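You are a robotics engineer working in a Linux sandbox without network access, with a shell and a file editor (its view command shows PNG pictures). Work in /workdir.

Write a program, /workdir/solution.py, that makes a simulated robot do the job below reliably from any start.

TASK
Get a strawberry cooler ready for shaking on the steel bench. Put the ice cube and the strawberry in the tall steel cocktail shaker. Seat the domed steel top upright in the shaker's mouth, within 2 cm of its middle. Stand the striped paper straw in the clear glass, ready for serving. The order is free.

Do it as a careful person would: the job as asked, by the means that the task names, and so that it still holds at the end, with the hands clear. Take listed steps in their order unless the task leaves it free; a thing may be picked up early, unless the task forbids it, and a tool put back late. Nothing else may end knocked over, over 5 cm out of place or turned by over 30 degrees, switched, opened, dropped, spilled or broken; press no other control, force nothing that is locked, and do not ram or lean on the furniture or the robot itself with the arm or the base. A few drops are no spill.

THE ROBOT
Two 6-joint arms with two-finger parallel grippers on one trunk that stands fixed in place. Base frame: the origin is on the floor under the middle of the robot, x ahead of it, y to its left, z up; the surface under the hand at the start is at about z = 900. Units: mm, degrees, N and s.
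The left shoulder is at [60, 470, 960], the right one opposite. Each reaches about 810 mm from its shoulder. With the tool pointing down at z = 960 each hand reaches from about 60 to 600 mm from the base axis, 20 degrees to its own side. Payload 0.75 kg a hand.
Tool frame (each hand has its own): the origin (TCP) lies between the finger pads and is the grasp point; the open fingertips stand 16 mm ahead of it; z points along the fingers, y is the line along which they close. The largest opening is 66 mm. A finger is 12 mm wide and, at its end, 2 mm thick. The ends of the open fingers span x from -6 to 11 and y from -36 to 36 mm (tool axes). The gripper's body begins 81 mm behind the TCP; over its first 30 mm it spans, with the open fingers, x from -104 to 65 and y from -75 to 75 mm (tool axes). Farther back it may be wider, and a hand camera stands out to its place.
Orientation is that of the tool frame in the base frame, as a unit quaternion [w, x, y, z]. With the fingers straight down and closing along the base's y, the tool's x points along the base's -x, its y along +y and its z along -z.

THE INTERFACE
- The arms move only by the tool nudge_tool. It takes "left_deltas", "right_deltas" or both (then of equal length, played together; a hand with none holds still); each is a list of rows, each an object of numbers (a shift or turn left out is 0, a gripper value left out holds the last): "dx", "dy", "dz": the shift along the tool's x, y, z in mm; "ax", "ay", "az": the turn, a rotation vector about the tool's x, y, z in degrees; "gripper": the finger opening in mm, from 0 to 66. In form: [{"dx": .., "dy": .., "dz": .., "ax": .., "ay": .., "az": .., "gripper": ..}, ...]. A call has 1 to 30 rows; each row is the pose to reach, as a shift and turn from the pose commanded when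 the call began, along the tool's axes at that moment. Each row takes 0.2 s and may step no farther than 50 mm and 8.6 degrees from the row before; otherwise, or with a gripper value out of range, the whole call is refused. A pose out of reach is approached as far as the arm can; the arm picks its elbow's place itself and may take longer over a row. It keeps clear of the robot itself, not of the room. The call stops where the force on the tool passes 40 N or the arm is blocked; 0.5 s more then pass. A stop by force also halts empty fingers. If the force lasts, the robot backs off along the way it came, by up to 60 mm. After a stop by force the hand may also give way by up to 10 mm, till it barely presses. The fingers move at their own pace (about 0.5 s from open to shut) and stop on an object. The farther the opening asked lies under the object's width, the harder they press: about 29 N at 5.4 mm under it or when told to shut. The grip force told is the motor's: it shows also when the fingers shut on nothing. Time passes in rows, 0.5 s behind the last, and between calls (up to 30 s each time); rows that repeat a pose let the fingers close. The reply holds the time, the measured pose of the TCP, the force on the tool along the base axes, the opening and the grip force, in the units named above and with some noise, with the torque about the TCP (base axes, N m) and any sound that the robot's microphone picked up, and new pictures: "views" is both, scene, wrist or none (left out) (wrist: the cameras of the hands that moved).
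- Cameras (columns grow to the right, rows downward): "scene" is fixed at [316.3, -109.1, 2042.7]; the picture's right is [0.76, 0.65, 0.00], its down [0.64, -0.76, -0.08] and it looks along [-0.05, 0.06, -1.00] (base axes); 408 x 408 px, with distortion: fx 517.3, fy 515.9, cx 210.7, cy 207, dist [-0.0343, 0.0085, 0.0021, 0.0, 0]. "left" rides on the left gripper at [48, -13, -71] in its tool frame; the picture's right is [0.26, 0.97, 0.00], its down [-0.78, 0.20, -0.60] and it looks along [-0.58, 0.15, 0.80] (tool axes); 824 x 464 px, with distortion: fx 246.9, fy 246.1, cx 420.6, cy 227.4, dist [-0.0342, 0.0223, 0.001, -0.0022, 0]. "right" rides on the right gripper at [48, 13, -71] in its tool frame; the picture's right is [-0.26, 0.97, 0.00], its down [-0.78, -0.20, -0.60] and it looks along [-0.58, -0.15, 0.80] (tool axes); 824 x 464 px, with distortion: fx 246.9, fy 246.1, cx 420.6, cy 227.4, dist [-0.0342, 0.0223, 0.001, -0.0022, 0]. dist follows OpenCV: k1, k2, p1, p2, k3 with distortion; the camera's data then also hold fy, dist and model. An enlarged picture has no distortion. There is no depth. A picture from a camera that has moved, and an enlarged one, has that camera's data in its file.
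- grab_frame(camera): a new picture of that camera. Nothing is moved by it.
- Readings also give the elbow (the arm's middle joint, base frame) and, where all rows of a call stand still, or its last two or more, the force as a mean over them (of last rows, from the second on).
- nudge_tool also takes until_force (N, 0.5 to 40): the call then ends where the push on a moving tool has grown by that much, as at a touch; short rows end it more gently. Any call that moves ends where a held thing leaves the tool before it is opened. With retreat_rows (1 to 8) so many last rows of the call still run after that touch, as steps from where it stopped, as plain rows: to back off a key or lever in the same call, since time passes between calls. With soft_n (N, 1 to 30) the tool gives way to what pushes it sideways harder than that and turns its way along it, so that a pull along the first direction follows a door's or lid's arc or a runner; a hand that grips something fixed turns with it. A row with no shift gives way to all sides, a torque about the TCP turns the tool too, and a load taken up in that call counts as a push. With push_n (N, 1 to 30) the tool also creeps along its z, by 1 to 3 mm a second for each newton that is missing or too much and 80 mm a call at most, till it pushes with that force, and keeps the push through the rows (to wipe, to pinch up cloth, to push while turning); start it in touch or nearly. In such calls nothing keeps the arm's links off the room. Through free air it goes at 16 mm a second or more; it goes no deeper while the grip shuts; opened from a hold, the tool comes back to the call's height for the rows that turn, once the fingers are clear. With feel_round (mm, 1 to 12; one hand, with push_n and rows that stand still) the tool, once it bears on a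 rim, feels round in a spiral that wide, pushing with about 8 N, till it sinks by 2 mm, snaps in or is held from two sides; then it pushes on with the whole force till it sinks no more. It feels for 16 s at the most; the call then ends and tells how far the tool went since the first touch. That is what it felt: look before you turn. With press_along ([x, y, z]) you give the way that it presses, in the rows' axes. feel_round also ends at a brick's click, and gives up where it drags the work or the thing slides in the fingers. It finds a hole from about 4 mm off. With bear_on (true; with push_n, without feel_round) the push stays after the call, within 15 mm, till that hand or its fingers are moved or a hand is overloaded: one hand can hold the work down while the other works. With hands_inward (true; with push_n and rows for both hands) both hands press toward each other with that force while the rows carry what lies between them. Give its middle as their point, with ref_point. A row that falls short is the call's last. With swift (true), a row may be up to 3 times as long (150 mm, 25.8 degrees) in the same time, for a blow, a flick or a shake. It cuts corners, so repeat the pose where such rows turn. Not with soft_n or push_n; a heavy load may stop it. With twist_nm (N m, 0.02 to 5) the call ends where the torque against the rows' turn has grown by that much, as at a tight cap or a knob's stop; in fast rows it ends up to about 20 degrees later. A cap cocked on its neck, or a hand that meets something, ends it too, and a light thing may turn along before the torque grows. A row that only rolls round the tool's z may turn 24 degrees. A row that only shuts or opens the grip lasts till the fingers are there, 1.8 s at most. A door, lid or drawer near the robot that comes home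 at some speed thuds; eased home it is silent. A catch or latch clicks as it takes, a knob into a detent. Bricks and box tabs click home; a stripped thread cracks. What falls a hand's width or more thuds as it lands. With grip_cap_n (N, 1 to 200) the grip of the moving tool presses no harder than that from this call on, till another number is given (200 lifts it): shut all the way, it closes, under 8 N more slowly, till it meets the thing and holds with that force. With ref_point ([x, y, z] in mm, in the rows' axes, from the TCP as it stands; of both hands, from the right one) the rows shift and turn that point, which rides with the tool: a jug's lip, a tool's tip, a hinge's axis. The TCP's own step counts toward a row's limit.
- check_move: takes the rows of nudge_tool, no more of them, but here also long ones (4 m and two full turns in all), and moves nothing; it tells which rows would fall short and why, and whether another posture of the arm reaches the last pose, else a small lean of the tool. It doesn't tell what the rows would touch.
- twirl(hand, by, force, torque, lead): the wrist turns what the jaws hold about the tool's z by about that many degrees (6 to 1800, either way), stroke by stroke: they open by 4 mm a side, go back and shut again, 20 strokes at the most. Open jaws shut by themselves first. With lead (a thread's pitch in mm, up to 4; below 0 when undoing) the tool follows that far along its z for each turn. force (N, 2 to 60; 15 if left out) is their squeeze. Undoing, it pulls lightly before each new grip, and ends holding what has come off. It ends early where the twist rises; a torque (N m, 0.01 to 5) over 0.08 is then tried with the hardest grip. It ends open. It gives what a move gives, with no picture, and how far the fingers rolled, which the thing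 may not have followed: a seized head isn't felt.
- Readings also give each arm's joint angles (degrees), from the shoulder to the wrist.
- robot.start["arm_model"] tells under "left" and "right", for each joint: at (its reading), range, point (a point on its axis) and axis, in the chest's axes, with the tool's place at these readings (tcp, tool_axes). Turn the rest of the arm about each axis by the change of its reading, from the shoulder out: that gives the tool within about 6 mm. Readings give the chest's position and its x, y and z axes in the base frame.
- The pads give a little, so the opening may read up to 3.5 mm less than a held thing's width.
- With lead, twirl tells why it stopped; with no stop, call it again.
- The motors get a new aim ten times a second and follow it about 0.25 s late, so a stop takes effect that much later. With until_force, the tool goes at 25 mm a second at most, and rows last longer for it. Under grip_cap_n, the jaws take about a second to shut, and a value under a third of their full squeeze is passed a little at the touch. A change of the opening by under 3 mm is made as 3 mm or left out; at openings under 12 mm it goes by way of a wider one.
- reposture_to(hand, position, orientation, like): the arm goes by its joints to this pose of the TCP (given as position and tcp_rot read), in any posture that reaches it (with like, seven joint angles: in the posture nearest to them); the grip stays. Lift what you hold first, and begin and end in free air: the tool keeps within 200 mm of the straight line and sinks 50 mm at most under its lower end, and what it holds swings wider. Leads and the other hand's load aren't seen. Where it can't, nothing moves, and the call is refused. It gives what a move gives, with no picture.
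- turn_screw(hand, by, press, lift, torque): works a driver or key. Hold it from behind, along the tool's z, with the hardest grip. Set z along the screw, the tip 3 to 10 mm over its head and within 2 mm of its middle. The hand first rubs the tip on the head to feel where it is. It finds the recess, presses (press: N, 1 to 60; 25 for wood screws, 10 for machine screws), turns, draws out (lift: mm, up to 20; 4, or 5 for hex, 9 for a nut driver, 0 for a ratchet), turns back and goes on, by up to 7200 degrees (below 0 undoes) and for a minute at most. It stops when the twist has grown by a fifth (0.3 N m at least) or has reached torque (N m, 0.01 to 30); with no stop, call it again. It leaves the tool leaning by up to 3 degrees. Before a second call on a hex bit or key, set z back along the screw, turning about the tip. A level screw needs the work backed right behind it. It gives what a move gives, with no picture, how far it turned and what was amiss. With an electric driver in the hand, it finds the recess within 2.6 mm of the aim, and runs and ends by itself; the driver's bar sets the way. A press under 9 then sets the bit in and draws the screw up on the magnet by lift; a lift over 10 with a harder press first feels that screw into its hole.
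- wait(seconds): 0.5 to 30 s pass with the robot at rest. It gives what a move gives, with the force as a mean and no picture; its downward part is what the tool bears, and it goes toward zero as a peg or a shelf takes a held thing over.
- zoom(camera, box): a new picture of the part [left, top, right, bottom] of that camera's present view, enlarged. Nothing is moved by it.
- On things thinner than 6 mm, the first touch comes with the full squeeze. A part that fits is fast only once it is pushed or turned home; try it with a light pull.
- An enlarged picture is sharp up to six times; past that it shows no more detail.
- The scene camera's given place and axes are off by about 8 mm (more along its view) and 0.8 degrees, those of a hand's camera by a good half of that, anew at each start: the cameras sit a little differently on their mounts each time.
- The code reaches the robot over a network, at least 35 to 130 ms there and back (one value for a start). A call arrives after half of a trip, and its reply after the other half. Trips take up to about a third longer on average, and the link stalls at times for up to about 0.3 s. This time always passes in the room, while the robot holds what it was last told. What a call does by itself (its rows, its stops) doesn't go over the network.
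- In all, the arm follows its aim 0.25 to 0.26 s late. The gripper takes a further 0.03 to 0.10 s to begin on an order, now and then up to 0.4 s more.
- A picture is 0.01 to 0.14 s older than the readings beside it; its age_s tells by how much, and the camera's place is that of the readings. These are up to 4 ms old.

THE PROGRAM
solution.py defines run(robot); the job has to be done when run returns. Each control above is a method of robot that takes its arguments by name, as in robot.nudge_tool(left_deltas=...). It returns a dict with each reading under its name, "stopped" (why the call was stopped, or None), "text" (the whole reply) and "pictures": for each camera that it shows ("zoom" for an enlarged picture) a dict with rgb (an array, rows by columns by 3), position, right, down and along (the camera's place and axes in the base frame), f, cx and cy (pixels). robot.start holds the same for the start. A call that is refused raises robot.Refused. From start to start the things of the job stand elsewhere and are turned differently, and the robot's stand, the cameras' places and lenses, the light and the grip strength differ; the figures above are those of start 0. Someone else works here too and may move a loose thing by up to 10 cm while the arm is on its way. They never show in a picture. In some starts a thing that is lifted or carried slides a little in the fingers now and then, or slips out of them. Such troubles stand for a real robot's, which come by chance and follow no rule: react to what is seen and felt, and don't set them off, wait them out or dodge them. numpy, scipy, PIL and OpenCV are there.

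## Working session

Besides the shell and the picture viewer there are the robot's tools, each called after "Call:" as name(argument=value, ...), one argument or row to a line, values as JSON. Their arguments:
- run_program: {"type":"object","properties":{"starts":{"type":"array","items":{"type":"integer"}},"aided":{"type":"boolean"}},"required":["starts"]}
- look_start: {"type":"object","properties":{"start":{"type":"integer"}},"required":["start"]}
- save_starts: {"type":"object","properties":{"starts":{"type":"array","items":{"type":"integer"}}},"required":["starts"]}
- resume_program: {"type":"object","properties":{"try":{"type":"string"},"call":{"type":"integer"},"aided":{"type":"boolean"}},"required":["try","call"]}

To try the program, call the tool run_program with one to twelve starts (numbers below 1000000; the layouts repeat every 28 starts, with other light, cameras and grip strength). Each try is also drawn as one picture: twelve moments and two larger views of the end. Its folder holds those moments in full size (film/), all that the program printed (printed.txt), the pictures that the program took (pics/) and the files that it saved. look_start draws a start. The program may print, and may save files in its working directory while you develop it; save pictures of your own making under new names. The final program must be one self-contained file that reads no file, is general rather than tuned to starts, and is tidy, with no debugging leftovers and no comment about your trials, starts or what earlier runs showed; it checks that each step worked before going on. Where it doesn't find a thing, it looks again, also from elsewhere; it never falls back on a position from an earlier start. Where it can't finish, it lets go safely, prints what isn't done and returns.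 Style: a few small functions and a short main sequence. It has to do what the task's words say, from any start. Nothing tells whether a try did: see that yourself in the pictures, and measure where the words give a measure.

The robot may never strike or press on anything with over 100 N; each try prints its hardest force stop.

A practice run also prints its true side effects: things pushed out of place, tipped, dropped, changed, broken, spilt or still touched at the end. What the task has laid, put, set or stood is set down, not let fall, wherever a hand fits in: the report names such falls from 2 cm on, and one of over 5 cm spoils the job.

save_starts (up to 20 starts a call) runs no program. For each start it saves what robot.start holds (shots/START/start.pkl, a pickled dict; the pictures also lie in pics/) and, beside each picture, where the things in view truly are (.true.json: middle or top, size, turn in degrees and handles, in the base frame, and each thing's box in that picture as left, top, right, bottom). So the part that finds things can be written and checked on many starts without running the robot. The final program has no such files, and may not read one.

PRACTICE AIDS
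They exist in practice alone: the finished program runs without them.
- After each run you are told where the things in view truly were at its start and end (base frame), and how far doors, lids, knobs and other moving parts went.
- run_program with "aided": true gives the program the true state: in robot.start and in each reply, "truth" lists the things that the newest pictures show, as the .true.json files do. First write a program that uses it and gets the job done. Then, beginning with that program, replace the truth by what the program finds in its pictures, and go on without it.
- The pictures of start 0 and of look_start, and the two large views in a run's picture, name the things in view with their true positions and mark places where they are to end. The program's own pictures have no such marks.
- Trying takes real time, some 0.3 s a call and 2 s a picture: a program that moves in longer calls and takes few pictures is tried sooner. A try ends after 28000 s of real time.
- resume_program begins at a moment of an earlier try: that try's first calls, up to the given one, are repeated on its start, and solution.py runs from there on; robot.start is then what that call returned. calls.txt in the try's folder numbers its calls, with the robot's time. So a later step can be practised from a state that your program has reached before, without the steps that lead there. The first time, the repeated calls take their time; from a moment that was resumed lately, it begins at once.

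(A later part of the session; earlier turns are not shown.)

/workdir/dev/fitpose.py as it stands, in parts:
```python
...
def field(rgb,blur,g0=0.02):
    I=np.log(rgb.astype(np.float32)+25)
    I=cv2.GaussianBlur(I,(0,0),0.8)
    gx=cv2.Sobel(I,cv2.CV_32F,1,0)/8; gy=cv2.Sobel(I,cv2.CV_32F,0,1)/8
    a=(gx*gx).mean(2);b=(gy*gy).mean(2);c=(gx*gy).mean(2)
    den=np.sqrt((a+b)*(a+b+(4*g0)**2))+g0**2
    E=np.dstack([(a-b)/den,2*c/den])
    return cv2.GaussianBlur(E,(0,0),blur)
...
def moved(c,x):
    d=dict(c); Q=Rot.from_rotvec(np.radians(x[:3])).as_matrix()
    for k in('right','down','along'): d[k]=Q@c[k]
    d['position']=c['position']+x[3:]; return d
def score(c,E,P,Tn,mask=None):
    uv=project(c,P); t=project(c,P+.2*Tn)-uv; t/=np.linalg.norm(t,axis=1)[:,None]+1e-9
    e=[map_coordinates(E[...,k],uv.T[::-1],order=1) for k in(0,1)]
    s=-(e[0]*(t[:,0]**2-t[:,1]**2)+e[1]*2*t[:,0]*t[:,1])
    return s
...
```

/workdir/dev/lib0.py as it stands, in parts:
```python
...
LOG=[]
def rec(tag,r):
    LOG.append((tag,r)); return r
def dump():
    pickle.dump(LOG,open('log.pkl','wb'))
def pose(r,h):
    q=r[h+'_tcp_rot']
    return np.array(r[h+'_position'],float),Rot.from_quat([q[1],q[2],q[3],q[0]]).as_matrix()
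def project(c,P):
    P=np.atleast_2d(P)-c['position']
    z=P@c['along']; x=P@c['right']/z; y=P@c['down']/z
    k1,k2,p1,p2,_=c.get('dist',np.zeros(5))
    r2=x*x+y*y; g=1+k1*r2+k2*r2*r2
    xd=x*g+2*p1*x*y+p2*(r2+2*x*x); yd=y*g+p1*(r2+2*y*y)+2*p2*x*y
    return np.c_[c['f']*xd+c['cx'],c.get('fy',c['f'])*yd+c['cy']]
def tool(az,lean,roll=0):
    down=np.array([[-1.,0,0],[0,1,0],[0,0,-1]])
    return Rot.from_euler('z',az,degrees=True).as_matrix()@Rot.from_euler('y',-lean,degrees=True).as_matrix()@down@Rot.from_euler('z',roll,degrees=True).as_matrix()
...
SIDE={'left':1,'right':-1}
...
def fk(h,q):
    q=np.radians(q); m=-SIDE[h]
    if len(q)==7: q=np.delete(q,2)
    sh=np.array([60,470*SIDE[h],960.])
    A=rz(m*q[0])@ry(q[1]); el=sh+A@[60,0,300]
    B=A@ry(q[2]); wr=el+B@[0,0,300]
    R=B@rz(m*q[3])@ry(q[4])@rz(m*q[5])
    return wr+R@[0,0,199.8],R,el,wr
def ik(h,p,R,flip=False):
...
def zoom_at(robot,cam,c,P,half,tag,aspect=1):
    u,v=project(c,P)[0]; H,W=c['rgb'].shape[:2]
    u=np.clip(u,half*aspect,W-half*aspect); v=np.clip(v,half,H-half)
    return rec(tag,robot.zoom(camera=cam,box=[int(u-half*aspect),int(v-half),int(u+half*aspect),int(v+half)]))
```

View /workdir/dev/a.png

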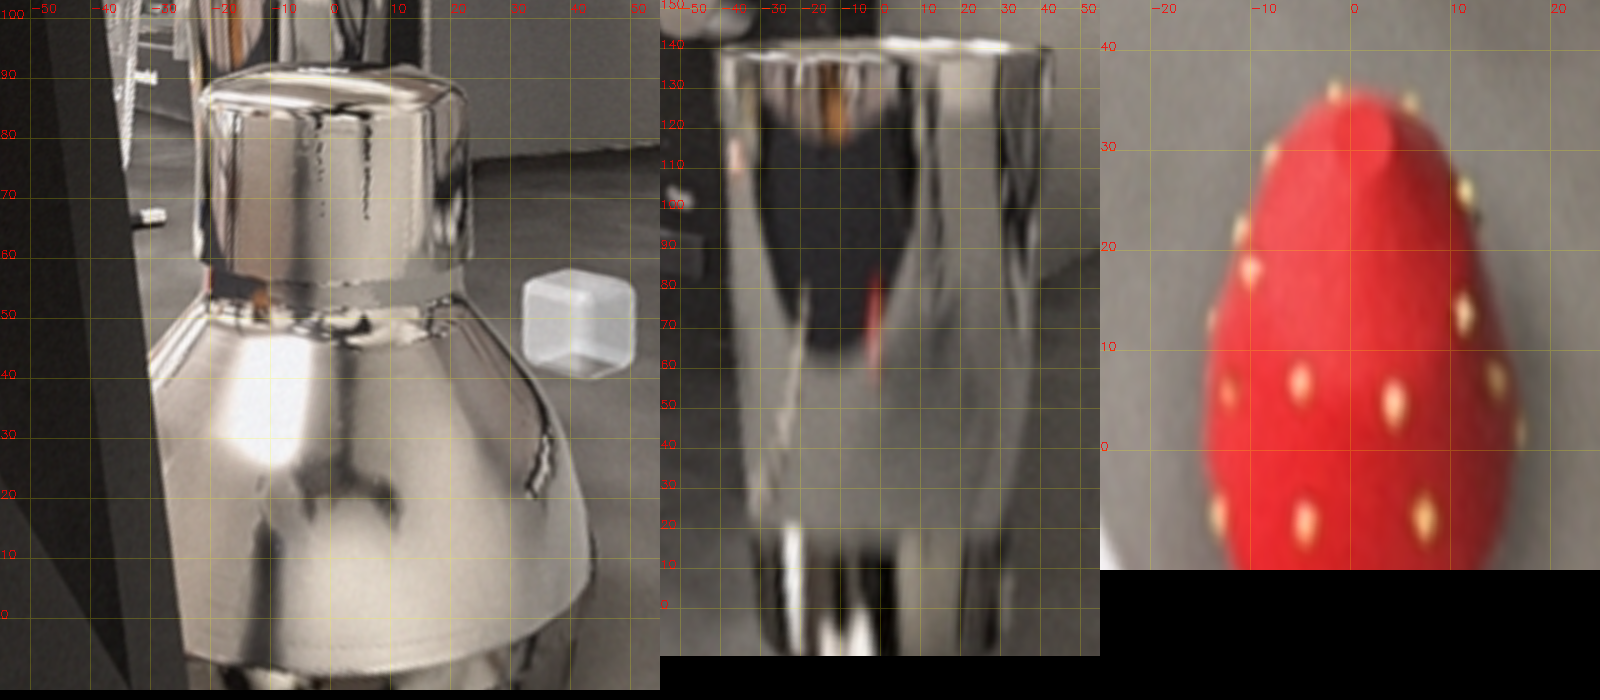

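```bash
cd /workdir; cat > dev/fing.py <<'E'
import sys; sys.path.insert(0,'dev')
from fitpose import *
CAL=pickle.load(open('dev/cal.pkl','rb'))
C={}
for (s,h),x in CAL.items():
    L=pickle.load(open(f'runs/005_start{s}/log.pkl','rb')); V=[r for t,r in L if t=='view' and h in r['pictures']]
    cams=[]
    for r in V:
        c=r['pictures'][h]; p,R=pose(r,h); cams.append(np.r_[R.T@(c['position']-p),R.T@c['right'],R.T@c['down'],R.T@c['along']])
    m=np.mean(cams,0); c=dict(V[0]['pictures'][h]); c.update(position=m[:3],right=m[3:6],down=m[6:9],along=m[9:])
    c['rgb']=np.mean([r['pictures'][h]['rgb'] for r in V],0).astype(np.uint8)
    F={b:np.mean([field(r['pictures'][h]['rgb'],b) for r in V[:5]],0) for b in(3,1.5,.7)}
    C[s,h]=(c,F,x)
def lines(a,w=33):
    # a: outer edge (x0,y0,x1,y1), inner edge (x0,y0,x1,y1), inner +x edge
    P=[];T=[]
    for sg in(-1,1):
        for A,B,n in(([a[0],a[1],16],[a[2],a[3],-25],20),([a[4],a[5],16],[a[6],a[7],-45],30),([a[0],a[8],16],[a[4],a[5],16],5)):
            A=np.array([A[0],sg*(w+A[1]),A[2]]);B=np.array([B[0],sg*(w+B[1]),B[2]])
            t=(np.arange(n)+.5)/n; P.append(A+t[:,None]*(B-A)); T.append(np.tile((B-A)/np.linalg.norm(B-A),(n,1)))
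    return np.vstack(P),np.vstack(T)
def nm(f,x,step):
    return minimize(f,x,method='Nelder-Mead',options=dict(initial_simplex=np.vstack([x,x+np.diag(np.ones(len(x))*step)]),xatol=.02,fatol=.005,maxfev=1500))
a=np.array([11,2,18,17.5,-1,0,-26,6.5,0.]); M={}
for k,(c,F,x) in C.items():
    P,T=lines(a); Gd=[np.array([0,0,0,i,j,l])+np.r_[0,0,0,x[9:]] for i in np.arange(-6,7,2) for j in np.arange(-6,7,2) for l in np.arange(-6,7,2)]
    M[k]=max(Gd,key=lambda g:score(moved(c,g),F[3],P,T).sum())
for b in(3,1.5,1.5,.7,.7,.7):
    P,T=lines(a)
    for k,(c,F,x) in C.items():
        r=nm(lambda y:-score(moved(c,y),F[b],P,T).sum()+((y[:3]/.5)**2).sum()*.5,M[k],np.r_[.2,.2,.2,1,1,1]*b*.5); M[k]=r.x
        if b==.7: C[k][0]['sc']=-r.fun
    def f(y):
        P,T=lines(np.r_[11,y]); return -sum(score(moved(c,M[k]),F[b],P,T).sum() for k,(c,F,x) in C.items())+(((y-np.array([2,18,17.5,-1,0,-26,6.5,0.]))/2)**2).sum()
    r=nm(f,a[1:],b*.5); a=np.r_[11,r.x]; print(b,a.round(2),round(r.fun))
ims=[]
for k,(c,F,x) in C.items():
    print(k,round(c['sc']),M[k][:3].round(1),M[k][3:].round(1),'regr',x[9:].round(1),'diff',(M[k][3:]-x[9:]).round(1))
    im=cv2.resize((255*(c['rgb'][...,::-1]/255)**.6).astype(np.uint8),None,fx=2,fy=2)
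    for u in project(moved(c,M[k]),lines(a)[0]): cv2.circle(im,tuple((((u+.5)*2-.5)*16).astype(int).tolist()),16,(0,255,0),-1,cv2.LINE_AA,4)
    ims.append(im[250:800,440:1240])
cv2.imwrite('dev/a.png',np.vstack([np.hstack(ims[0:2]),np.hstack(ims[2:4])]))
E
time python3 dev/fing.py
```

```text
3 [ 11.     0.    18.43  17.85  -1.47  -0.05 -25.01   6.46  -1.76] -367
1.5 [ 11.    -0.35  18.16  19.04  -0.68  -0.47 -24.63   6.33  -1.61] -595
1.5 [ 11.    -0.45  18.17  19.12   0.26  -0.92 -24.55   6.33  -1.5 ] -602
0.7 [ 11.    -0.6   18.18  19.14   0.64  -1.11 -24.19   6.2   -1.38] -783
0.7 [ 11.    -0.65  18.23  19.02   0.72  -1.13 -23.74   5.99  -1.39] -786
0.7 [ 11.    -0.65  18.28  18.95   0.78  -1.16 -23.56   5.91  -1.39] -787
(0, 'right') 73 [ 0.6  0.2 -0.4] [-0.9  0.2  1.7] regr [-1.8 -0.4 -2.3] diff [0.9 0.6 4. ]
(0, 'left') 72 [-0.4  0.4 -0.9] [ 2.2 -3.5 -2.3] regr [ 1.  -1.9 -7.4] diff [ 1.2 -1.6  5.1]
(2, 'right') 72 [0.4 0.5 0.2] [-2.2  0.   3.8] regr [ 1.3 -1.1  1.9] diff [-3.6  1.2  1.9]
(2, 'left') 72 [-0.5  0.3  0.3] [  7.5   0.1 -10.5] regr [  5.4   2.2 -14.1] diff [ 2.1 -2.1  3.7]
(4, 'right') 73 [ 0.5  0.7 -0. ] [-9.3 -3.2  7. ] regr [-9.1 -5.7  4.1] diff [-0.2  2.5  2.9]
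(4, 'left') 71 [-0.6  0.2  0.2] [ 8.5 -2.4 -3.2] regr [ 7.1  0.2 -8.2] diff [ 1.4 -2.6  4.9]
(9, 'right') 70 [0.4 0.5 0.2] [ 1.8 -1.7 -2.9] regr [ 1.6 -0.8 -7.8] diff [ 0.3 -0.9  4.9]
(9, 'left') 69 [-0.3  0.7 -0.4] [ 0.  -2.2  5.2] regr [1.7 0.9 2.2] diff [-1.7 -3.1  3. ]
(13, 'left') 66 [-0.3  0.8 -0.1] [0.2 0.  0.7] regr [ 1.4 -1.8 -4.7] diff [-1.2  1.8  5.4]
(15, 'right') 77 [0.5 0.2 0.2] [1.  0.4 1.1] regr [ 3.7 -0.1  0.7] diff [-2.6  0.5  0.4]
(15, 'left') 64 [-0.7  0.4  0.2] [1.5 3.2 3.1] regr [-1.2  2.6 -2.6] diff [2.7 0.6 5.8]
real	0m14.437s
user	0m13.691s
sys	0m0.631s
```

View /workdir/dev/a.png

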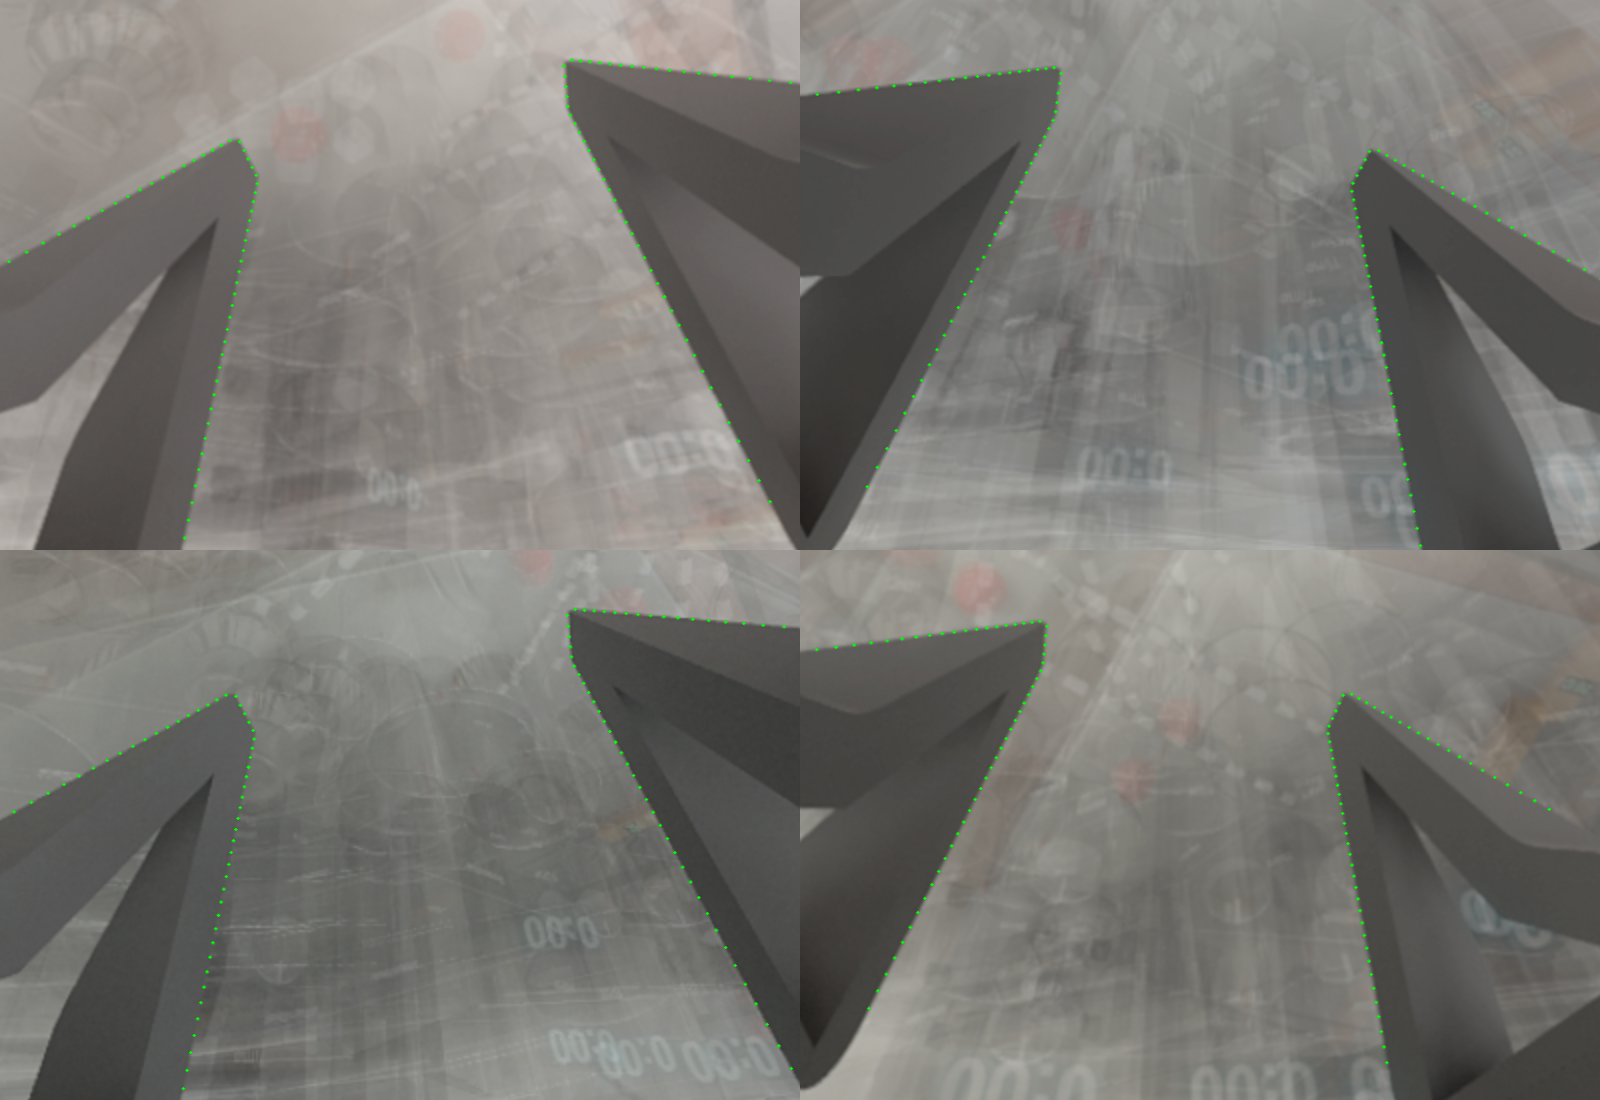

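```bash
cd /workdir; python3 - <<'E'
s=open('dev/fing.py').read()
s=s[:s.index('a=np.array([11,2')]
s+='''
L=dict(pickle.load(open('runs/003_start0/log.pkl','rb')))
c,F,x=C[0,'right']
EX=[(w,{b:field(L[t]['pictures']['right']['rgb'],b) for b in(1.5,.7)}) for t,w in(('d2',12.15),)]
a=np.array([11,-0.65,18.28,18.95,0.78,-1.16,-23.56,5.91,-1.39]); m=np.array([.6,.2,-.4,-.9,.2,1.7])
for w,Fx in EX:
    P,T=lines(a,w); 
    ws=np.arange(8,17,.1); sc=[score(moved(c,m),Fx[.7],*lines(a,w_)).sum() for w_ in ws]; print(w,'best half opening',ws[np.argmax(sc)],max(sc))
    r=nm(lambda y:-score(moved(c,m),Fx[.7],*[q[:55] for q in lines(a,y[0])]).sum()-score(moved(c,m),Fx[.7],*[q[55:] for q in lines(a,y[1])]).sum(),np.array([13.,13]),.3); print(r.x,r.fun)
F0=field(L['d3']['pictures']['right']['rgb'],.7)
k=np.r_[0:20,55:75]
ws=np.arange(-3,5,.1); sc=[score(moved(c,m),F0,*[q[k] for q in lines(a,w_)]).sum() for w_ in ws]; print(0,'best half opening',ws[np.argmax(sc)],max(sc))
'''
open('dev/t.py','w').write(s)
E
python3 dev/t.py
```

```text
12.15 best half opening 12.799999999999983 65.778701946938
[12.65141525 13.76207123] -77.8011424080758
0 best half opening 0.400000000000003 33.53750824465658
```

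```bash
cd /workdir; python3 - <<'E'
s=open('dev/fing.py').read()
s=s[:s.index('a=np.array([11,2')]
s+='''
L=dict(pickle.load(open('runs/003_start0/log.pkl','rb')))
F24={b:field(L['d2']['pictures']['right']['rgb'],b) for b in(3,1.5,.7)}
for y0 in(0,.4,.8):
    a=np.array([11,y0+.7,18,19.5,0,y0,-25,7.3,y0]); M={}
    def S(k,y,a,b):
        c,F,x=C[k]; v=score(moved(c,y),F[b],*lines(a)).sum()
        return v+(score(moved(c,y),F24[b],*lines(a,12.15)).sum() if k==(0,'right') else 0)
    for k,(c,F,x) in C.items():
        Gd=[np.array([0,0,0,i,j,l])+np.r_[0,0,0,x[9:]] for i in np.arange(-4,5,2) for j in np.arange(-4,5,2) for l in np.arange(-4,5,2)]
        M[k]=max(Gd,key=lambda g:S(k,g,a,3))
    mk=lambda y:np.r_[11,y[0],y[1],y[2],y[3],y0,y[4],y[5],y0]; y=a[[1,2,3,4,6,7]]
    for b in(3,1.5,1.5,.7,.7,.7,.7):
        for k in C: M[k]=nm(lambda m:-S(k,m,a,b)+((m[:3]/.4)**2).sum(),M[k],np.r_[.2,.2,.2,1,1,1]*b*.5).x
        r=nm(lambda y:-sum(S(k,M[k],mk(y),b) for k in C),y,b*.5); y=r.x; a=mk(y)
    D=np.array([M[k][3:]-C[k][2][9:] for k in C]); sg=np.array([SIDE[k[1]] for k in C])[:,None]
    print(y0,a.round(2),round(r.fun),'two openings',round(S((0,'right'),M[0,'right'],a,.7),1),'diff mean',D.mean(0).round(1),'mirror',(D*sg).mean(0).round(1),'sd',D.std(0).round(1),'rot',np.array([M[k][:3] for k in C]).mean(0).round(2),(np.array([M[k][:3] for k in C])*sg).mean(0).round(2),'mean shift',np.array([M[k][3:] for k in C]).mean(0).round(1))
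'''
open('dev/t.py','w').write(s)
E
python3 dev/t.py
```

```text
0 [ 11.     0.29  18.28  20.2    0.39   0.   -21.61   6.02   0.  ] -852 two openings 141.5 diff mean [ 1.7 -0.2  0.6] mirror [ 1.1 -0.8  0.9] sd [1.9 1.7 1.4] rot [ 0.02  0.17 -0.04] [-0.15  0.05  0.06] mean shift [ 2.7 -0.8 -2.9]
0.4 [ 11.     0.56  18.26  20.25   0.06   0.4  -21.69   6.27   0.4 ] -848 two openings 141.2 diff mean [ 2.  -0.2 -0.3] mirror [ 1.2 -0.9  0.8] sd [2.  1.7 1.5] rot [ 0.02  0.21 -0.02] [-0.12  0.04  0.05] mean shift [ 3.  -0.8 -3.8]
0.8 [ 11.     0.79  18.23  20.51  -0.22   0.8  -22.64   7.01   0.8 ] -844 two openings 143.0 diff mean [ 2.4 -0.4 -1.3] mirror [ 1.2 -1.   0.7] sd [2.  1.9 1.5] rot [-0.02  0.2  -0.05] [-0.13  0.01  0.06] mean shift [ 3.4 -0.9 -4.7]
```

```bash
cd /workdir
cat > dev/lib1.py <<'E'
def ik6(h,p,R):
    q=ik(h,p,R); return None if q is None else np.delete(q,2)
class Arm2:
    def __init__(s,robot,h,off):
        s.robot,s.h,s.off=robot,h,off; s.take(robot.start); s.aim=s.read.copy(); s.mid=np.zeros(6)
    def take(s,r):
        s.r=r; s.read=ik6(s.h,*pose(r,s.h))
    def true(s): return fk(s.h,s.read+s.off)[:2]
    def play(s,q):
        wr=fk(s.h,q)[3]; r=np.hypot(wr[0]-60,wr[1]-470*SIDE[s.h]); w=max(.6,3.56*r/500-.88)
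        return np.array([.35,w,.85,.3,.45,.4])/2,np.array([0,-w/2,0,0,0,0])
    def follow(s,path,grip=None,tag='',hold=1,**kw):
        p0,R0=fk(s.h,s.aim)[:2]; at=s.read.copy(); aim=s.aim.copy(); rows=[]; way=np.zeros(6); start=s.read.copy()
        for q in path:
            q=q-s.off; mv=np.abs(q-at)>.05; way[mv]=np.sign(q-at)[mv]; at[mv]=q[mv]; half,bias=s.play(q)
            aim[mv]=(q+s.mid+bias+way*half)[mv]
            p,R=fk(s.h,aim)[:2]
            rows.append(dict(zip(['dx','dy','dz','ax','ay','az'],map(float,np.r_[R0.T@(p-p0),Rot.from_matrix(R0.T@R).as_rotvec(degrees=True)]))))
        rows+=[rows[-1]]*hold
        if grip is not None: rows=[dict(r,gripper=grip) for r in rows]
        s.take(rec(tag,s.robot.nudge_tool(**{s.h+'_deltas':rows},**kw)))
        s.aim=aim
        if s.r['stopped']: print('STOP',s.r['stopped']); s.aim=s.read+s.mid+bias; return
        went=(way!=0)&(np.abs(s.read-start)>.15)
        s.mid[went]=(aim-s.read-bias-way*half)[went]
    def line(s,p,R=None,step=25,fix=0,tag='',**kw):
        p=np.array(p,float); p0,R0=s.true(); R=R0 if R is None else R; w=Rot.from_matrix(R@R0.T).as_rotvec()
        n=int(max(1,np.ceil(np.linalg.norm(p-p0)/step),np.ceil(np.degrees(np.linalg.norm(w))/5)))
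        path=[ik6(s.h,p0+(p-p0)*t,Rot.from_rotvec(w*t).as_matrix()@R0) for t in np.arange(1,n+1)/n]
        for i in range(0,n,25): s.follow(path[i:i+25],tag=tag,**(kw if i+25>=n else {}))
        e=[s.true()[0]-p]
        for _ in range(fix):
            if np.linalg.norm(e[-1])<.7 or s.r['stopped']: break
            s.follow(path[-1:],tag=tag+'fix'); e.append(s.true()[0]-p)
        print(tag,p.round(),*[x.round(1) for x in e],'w',s.r[s.h+'_grip_width'],s.r[s.h+'_finger_force'],s.r[s.h+'_ft_force'])
    def grip(s,g,n=4,tag='grip',**kw):
        s.take(rec(tag,s.robot.nudge_tool(**{s.h+'_deltas':[dict(gripper=g)]*n},**kw)))
        print(tag,g,'w',s.r[s.h+'_grip_width'],s.r[s.h+'_finger_force'],s.r['stopped'],[l for l in s.r['text'].split('\n') if not l.startswith(('left','right','chest','time'))])
E
python3 - <<'E'
import pickle
C=pickle.load(open('dev/cal.pkl','rb'))
open('dev/e4.py','w').write(f"OFF={{'right':np.array({C[0,'right'][:6].round(2).tolist()}),'left':np.array({C[0,'left'][:6].round(2).tolist()})}}\n"+'''
def run(robot):
    s=rec('start',robot.start)
    T={t['name']:np.array(t['centre']) for t in s['truth'] if 'centre' in t}
    a=Arm2(robot,'right',OFF['right']); b=Arm2(robot,'left',OFF['left']); up=np.array([0,0,1.])
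    S=np.r_[T['cocktail shaker'][:2],1042]
    b.line([300,250,1160],tool(-40,20),tag='obs'); b.line([270,110,1090],tool(-50,42),tag='obs',views='wrist')
    def spy(P,tag,half=40):
        r=rec('spy',robot.grab_frame(camera='left')); z=zoom_at(robot,'left',r['pictures']['left'],P,half,tag,1.776); z['lp']=pose(a.r,'left')
    for n,cap,R,z in[('hulled strawberry',5,tool(70,15),911.5),('ice cube',10,tool(9,20),913)]:
        P=np.r_[T[n][:2],z]-R@[4.5,0,8]
        a.line(np.r_[P[:2],1120],R,tag='over',grip=50)
        a.line(P-R[:,2]*50,R,tag='pre',views='wrist',fix=3)
        a.line(P,R,step=10,tag='at',fix=3)
        a.grip(0,7,grip_cap_n=cap,views='wrist')
        a.line(P+up*40,R,step=12,tag='lift',views='wrist')
        R=tool(45,15); Q=S-R@[4.5,0,8]
        a.line(np.r_[P[:2],1100],R,tag='up')
        a.line(Q+up*35,R,tag='above',fix=3,views='wrist')
        spy(S+up*20,'held '+n)
        a.line(Q-up*25,R,step=10,tag='in',fix=2,views='wrist')
        a.grip(a.r['right_grip_width']+7,4,views='wrist')
        a.line(Q+up*45,R,step=12,tag='out',views='wrist')
    R=tool(35,35); P=np.r_[T['shaker top'][:2],976]-R@[3,0,3]
    a.line(np.r_[P[:2],1120],R,tag='over',grip=66)
    a.line(P-R[:,2]*60,R,tag='pre',views='wrist',fix=3)
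    a.line(P,R,step=10,tag='at',fix=3)
    a.grip(0,7,grip_cap_n=200,views='wrist')
    a.line(P+up*30,R,step=12,tag='lift',views='wrist')
    a.line(P+up*170,R,tag='up')
    R=tool(45,35); Q=S+up*76-R@[3,0,3]
    a.line(Q+up*25,R,tag='above',views='wrist')
    a.line(Q+up*8,R,tag='near',fix=3,views='both')
    spy(S+up*35,'held top',70)
    a.line(Q-up*8,R,step=4,tag='in')
    a.line(Q-up*17,R,step=4,tag='in',views='wrist')
    spy(S+up*35,'seated top',70)
    a.grip(66,4,views='wrist')
    a.line(Q-R[:,2]*70,R,step=12,tag='out',views='wrist')
    spy(S+up*35,'left top',70)
    print([t for t in LOG[-1][1]['truth'] if t['name'] in T and 'micro' not in t['name'] and 'oven' not in t['name']][:4])
    dump()
''')
E
cat dev/lib0.py dev/lib1.py dev/e4.py > solution.py
```

```text
(no output)
```

Call:
run_program(
  starts=[0],
  aided=true,
)

```text
start 0: the program ran to its end; ended at 103 s after 71 calls; force stops 0; side effects: none; picture: runs/006_start0/film.png
truly, at the start (base frame, mm): ice cube middle [451.0, -231.0, 912.0], turned -171.0 degrees; cocktail shaker middle [448.0, -79.0, 971.0], turned 126.0 degrees; hulled strawberry middle [287.0, -161.0, 916.0], turned 33.0 degrees; shaker top middle [321.0, -303.0, 946.0], turned 89.0 degrees; paper straw middle [332.0, 4.0, 904.0], turned -93.0 degrees; water glass top [439.0, 130.0, 912.0], turned 150.0 degrees; probe thermometer middle [467.0, 393.0, 909.0], turned -93.0 degrees; mini oven temperature dial middle [566.0, -555.0, 1093.0], turned to 0.0 degrees (shut 0.0, open 270.0); mini oven timer dial middle [566.0, -555.0, 994.0], turned to 0.0 degrees (shut 0.0, open 270.0); mini oven door middle [591.0, -336.0, 1044.0], turned to -0.0 degrees (shut 0.0, open 88.0); microwave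 door middle [576.0, 303.0, 1051.0], turned to 0.0 degrees (shut 0.0, open 100.0); soup bowl middle [433.0, 795.0, 926.0], turned -92.0 degrees; water glass middle [439.0, 130.0, 949.0], turned 150.0 degrees
truly, at the end (base frame, mm): cocktail shaker middle [448.0, -79.0, 971.0], turned 126.0 degrees; shaker top middle [448.0, -79.0, 1078.0], turned 99.0 degrees; paper straw middle [332.0, 4.0, 904.0], turned -93.0 degrees; water glass top [439.0, 130.0, 912.0], turned 150.0 degrees; water glass middle [439.0, 130.0, 949.0], turned 150.0 degrees; microwave time dial middle [538.0, 60.0, 1057.0], turned to 0.0 degrees (shut 0.0, open 330.0); microwave start button middle [545.0, 38.0, 950.0], slid to -0.0 (shut 0.0, open 2.0); microwave stop button middle [548.0, 82.0, 950.0], slid to -0.0 (shut 0.0, open 2.0); mini oven door middle [591.0, -336.0, 1044.0], turned to -0.0 degrees (shut 0.0, open 88.0); microwave door middle [576.0, 303.0, 1051.0], turned to 0.0 degrees (shut 0.0, open 100.0); probe thermometer middle [467.0, 393.0, 909.0], turned -93.0 degrees
truly, parts that move: mini oven temperature dial turns from 0 (shut) to 270 (open) degrees: 0 at the start, 0 to 0 on the way, 0 at the end; mini oven timer dial turns from 0 (shut) to 270 (open) degrees: 0 at the start, 0 to 0 on the way, 0 at the end; mini oven door turns from 0 (shut) to 88 (open) degrees: -0 at the start, -0 to -0 on the way, -0 at the end; microwave door turns from 0 (shut) to 100 (open) degrees: 0 at the start, 0 to 0 on the way, 0 at the end; microwave time dial turns from 0 (shut) to 330 (open) degrees: 0 at the start, 0 to 0 on the way, 0 at the end; microwave start button slides from 0 (shut) to 2 (open) mm: -0 at the start, -0 to -0 on the way, -0 at the end; microwave stop button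 slides from 0 (shut) to 2 (open) mm: -0 at the start, -0 to -0 on the way, -0 at the end
.8  0.7 -4.3] [ 0.2 -0.6 -2.3] w 28.1 4.1 [-18.0, -17.6, -14.8]
in [ 450.  -77. 1026.] [-1.8  0.4  7.7] [ 0.7  0.3 -3.2] [-0.8 -0.4  3. ] w 28.1 5.0 [16.7, 16.9, 3.5]
grip 35.1 w 35.0 0.1 None ['heard: thud']
out [ 450.  -77. 1096.] [ 0.2  1.9 -3.2] w 35.0 0.1 [-21.1, -20.3, -14.6]
over [ 452. -231. 1120.] [-1.5  0.5 -0.1] w 50.2 0.1 [14.7, 11.3, 7.4]
pre [ 436. -233.  969.] [-0.6  0.4  1.3] [ 0.4 -1.1 -0.4] [ 0.1  1.  -0.1] [ 0.3  1.4 -3.2] w 50.2 0.1 [13.2, 10.6, 2.0]
at [ 452. -231.  922.] [-0.7 -2.2 -2.7] [-0.1 -0.7  0.2] [ 0.2  0.5 -1.3] [ 0.2  0.1 -0.6] w 50.2 0.1 [5.3, 1.5, -7.4]
grip 0 w 23.5 8.2 None []
lift [ 452. -231.  962.] [-0.9  0.1 -1.5] w 23.5 8.6 [-0.9, 0.3, -10.0]
up [ 452. -231. 1100.] [-1.1  0.4  0.7] w 23.5 8.7 [-16.5, -8.6, -11.6]
above [ 450.  -77. 1086.] [-1.   1.3 -0.3] [ 0.4 -0.4  0.2] w 23.5 8.0 [-4.8, -5.8, -2.3]
in [ 450.  -77. 1026.] [-0.   1.1  3.9] [-0.8 -2.2 -3.2] [0.9 1.  0.2] w 23.5 8.5 [-18.2, -18.6, -10.4]
grip 30.5 w 30.4 0.1 None []
out [ 450.  -77. 1096.] [-1.7  1.5  1.1] w 30.4 0.0 [-19.5, -20.2, -15.6]
over [ 322. -303. 1120.] [-0.9 -0.4 -4.5] w 66.0 0.0 [8.7, 7.3, 8.4]
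pre [ 293. -322. 1029.] [0.7 0.4 1.7] [ 0.  -0.1 -0.9] [ 0.  -0.1 -0.9] [ 0.  -0.1 -0.9] w 66.0 0.1 [9.2, 5.9, 5.2]
at [ 322. -303.  980.] [-1.   0.9  3.4] [ 0.7 -1.8 -0.7] [-0.1 -0.7 -0.9] [-0.1  0.9  0.3] w 66.0 0.0 [-5.4, -0.6, -4.7]
grip 0 w 45.1 28.6 None []
lift [ 322. -303. 1010.] [ 0.5 -1.4 -6.8] w 45.1 28.9 [2.2, 1.3, -11.7]
up [ 322. -303. 1150.] [-3.3 -0.8  2.8] w 45.1 29.0 [-6.4, -5.4, -12.0]
above [ 449.  -78. 1147.] [-1.   2.8 -1.8] w 45.1 28.7 [-15.5, -17.0, -15.8]
near [ 449.  -78. 1130.] [ 0.6 -0.4  0.2] [-0.2 -0.1 -0. ] w 45.1 29.4 [18.7, 18.6, 10.1]
in [ 449.  -78. 1114.] [-0.6  0.2  6.7] w 45.1 29.2 [15.0, 16.7, 10.9]
in [ 449.  -78. 1105.] [0.4 0.9 8. ] w 45.1 29.4 [9.5, 11.5, 22.3]
grip 66 w 66.0 0.0 None []
out [ 420. -107. 1180.] [  1.1  -0.5 -13.5] w 66.0 0.1 [-1.5, 0.3, -9.6]
[{'name': 'cocktail shaker', 'centre': [448.0, -79.0, 971.0], 'size': [84.0, 82.0, 142.0], 'yaw': 126.0, 'tilt': 0, 'foot_top_z': [900.0, 1042.0]}, {'name': 'shaker top', 'centre': [448.0, -79.0, 1078.0], 'size': [86.0, 84.0, 93.0], 'yaw': 99.0, 'tilt': 0, 'foot_top_z': [1032.0, 1124.0], 'handles': [[448.0, -79.0, 1109.0]]}, {'name': 'paper straw', 'centre': [332.0, 4.0, 904.0], 'size': [8.0, 8.0, 200.0], 'yaw': -93.0, 'tilt': 90, 'foot_top_z': [900.0, 908.0]}, {'name': 'water glass', 'top': [439.0, 130.0, 912.0], 'size': [42.0, 42.0], 'yaw': 150.0}]
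```

```bash
cd /workdir; head -14 runs/006_start0/printed.txt | cut -c1-160; cat > dev/logm.py <<'E'
import sys,pickle,cv2,numpy as np
L=pickle.load(open(sys.argv[1]+'/log.pkl','rb')); ims=[]; k=float(sys.argv[3]); cols=int(sys.argv[2]); want=sys.argv[4:]
for i,(t,r) in enumerate(L):
    for c,p in r.get('pictures',{}).items():
        if c!='scene' and any(t.startswith(w) for w in want):
            im=cv2.resize(p['rgb'][...,::-1],(int(824*k),int(464*k)),interpolation=cv2.INTER_AREA); cv2.putText(im,f'{i} {t} {c}',(3,14),0,.5,(0,255,255)); ims.append(im)
while len(ims)%cols: ims.append(ims[0]*0)
cv2.imwrite('dev/a.png',np.vstack([np.hstack(ims[i:i+cols]) for i in range(0,len(ims),cols)]))
E
python3 dev/logm.py runs/006_start0 4 0.5 pre grip above in out held seated left near
```

```text
obs [ 300.  250. 1160.] [-3.3  0.   0.7] w 66.0 0.1 [-6.9, 8.1, -10.6]
obs [ 270.  110. 1090.] [3.2 1.2 0.4] w 66.0 0.1 [2.4, -1.0, 8.2]
over [ 288. -159. 1120.] [-1.7  0.   1.2] w 50.0 0.0 [-6.3, -8.4, -5.8]
pre [ 283. -171.  969.] [ 1.9 -1.4 -0.1] [-2.1 -1.  -1.2] [ 0.9  0.8 -0.4] [1.5 0.5 0.2] w 50.0 0.1 [3.4, 5.3, -5.0]
at [ 288. -159.  920.] [ 1.7 -0.9 -0.8] [-0.  -0.8 -0.9] [-1.   0.2 -0.7] [-0.4 -0.6 -1. ] w 50.0 0.1 [0.0, -0.1, -8.1]
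grip 0 w 28.1 4.6 None []
lift [ 288. -159.  960.] [-1.5 -2.  -2.3] w 28.1 4.4 [-0.1, -0.7, -10.2]
up [ 288. -159. 1100.] [-2.9  2.6  2.3] w 28.1 4.6 [-7.8, -12.1, -11.3]
above [ 450.  -77. 1086.] [ 2.1  0.2 -0.3] [ 0.  -0.8  2.6] [-0.8  0.7 -4.3] [ 0.2 -0.6 -2.3] w 28.1 4.1 [-18.0, -17.6, -14.8]
in [ 450.  -77. 1026.] [-1.8  0.4  7.7] [ 0.7  0.3 -3.2] [-0.8 -0.4  3. ] w 28.1 5.0 [16.7, 16.9, 3.5]
grip 35.1 w 35.0 0.1 None ['heard: thud']
out [ 450.  -77. 1096.] [ 0.2  1.9 -3.2] w 35.0 0.1 [-21.1, -20.3, -14.6]
over [ 452. -231. 1120.] [-1.5  0.5 -0.1] w 50.2 0.1 [14.7, 11.3, 7.4]
pre [ 436. -233.  969.] [-0.6  0.4  1.3] [ 0.4 -1.1 -0.4] [ 0.1  1.  -0.1] [ 0.3  1.4 -3.2] w 50.2 0.1 [13.2, 10.6, 2.0]
```

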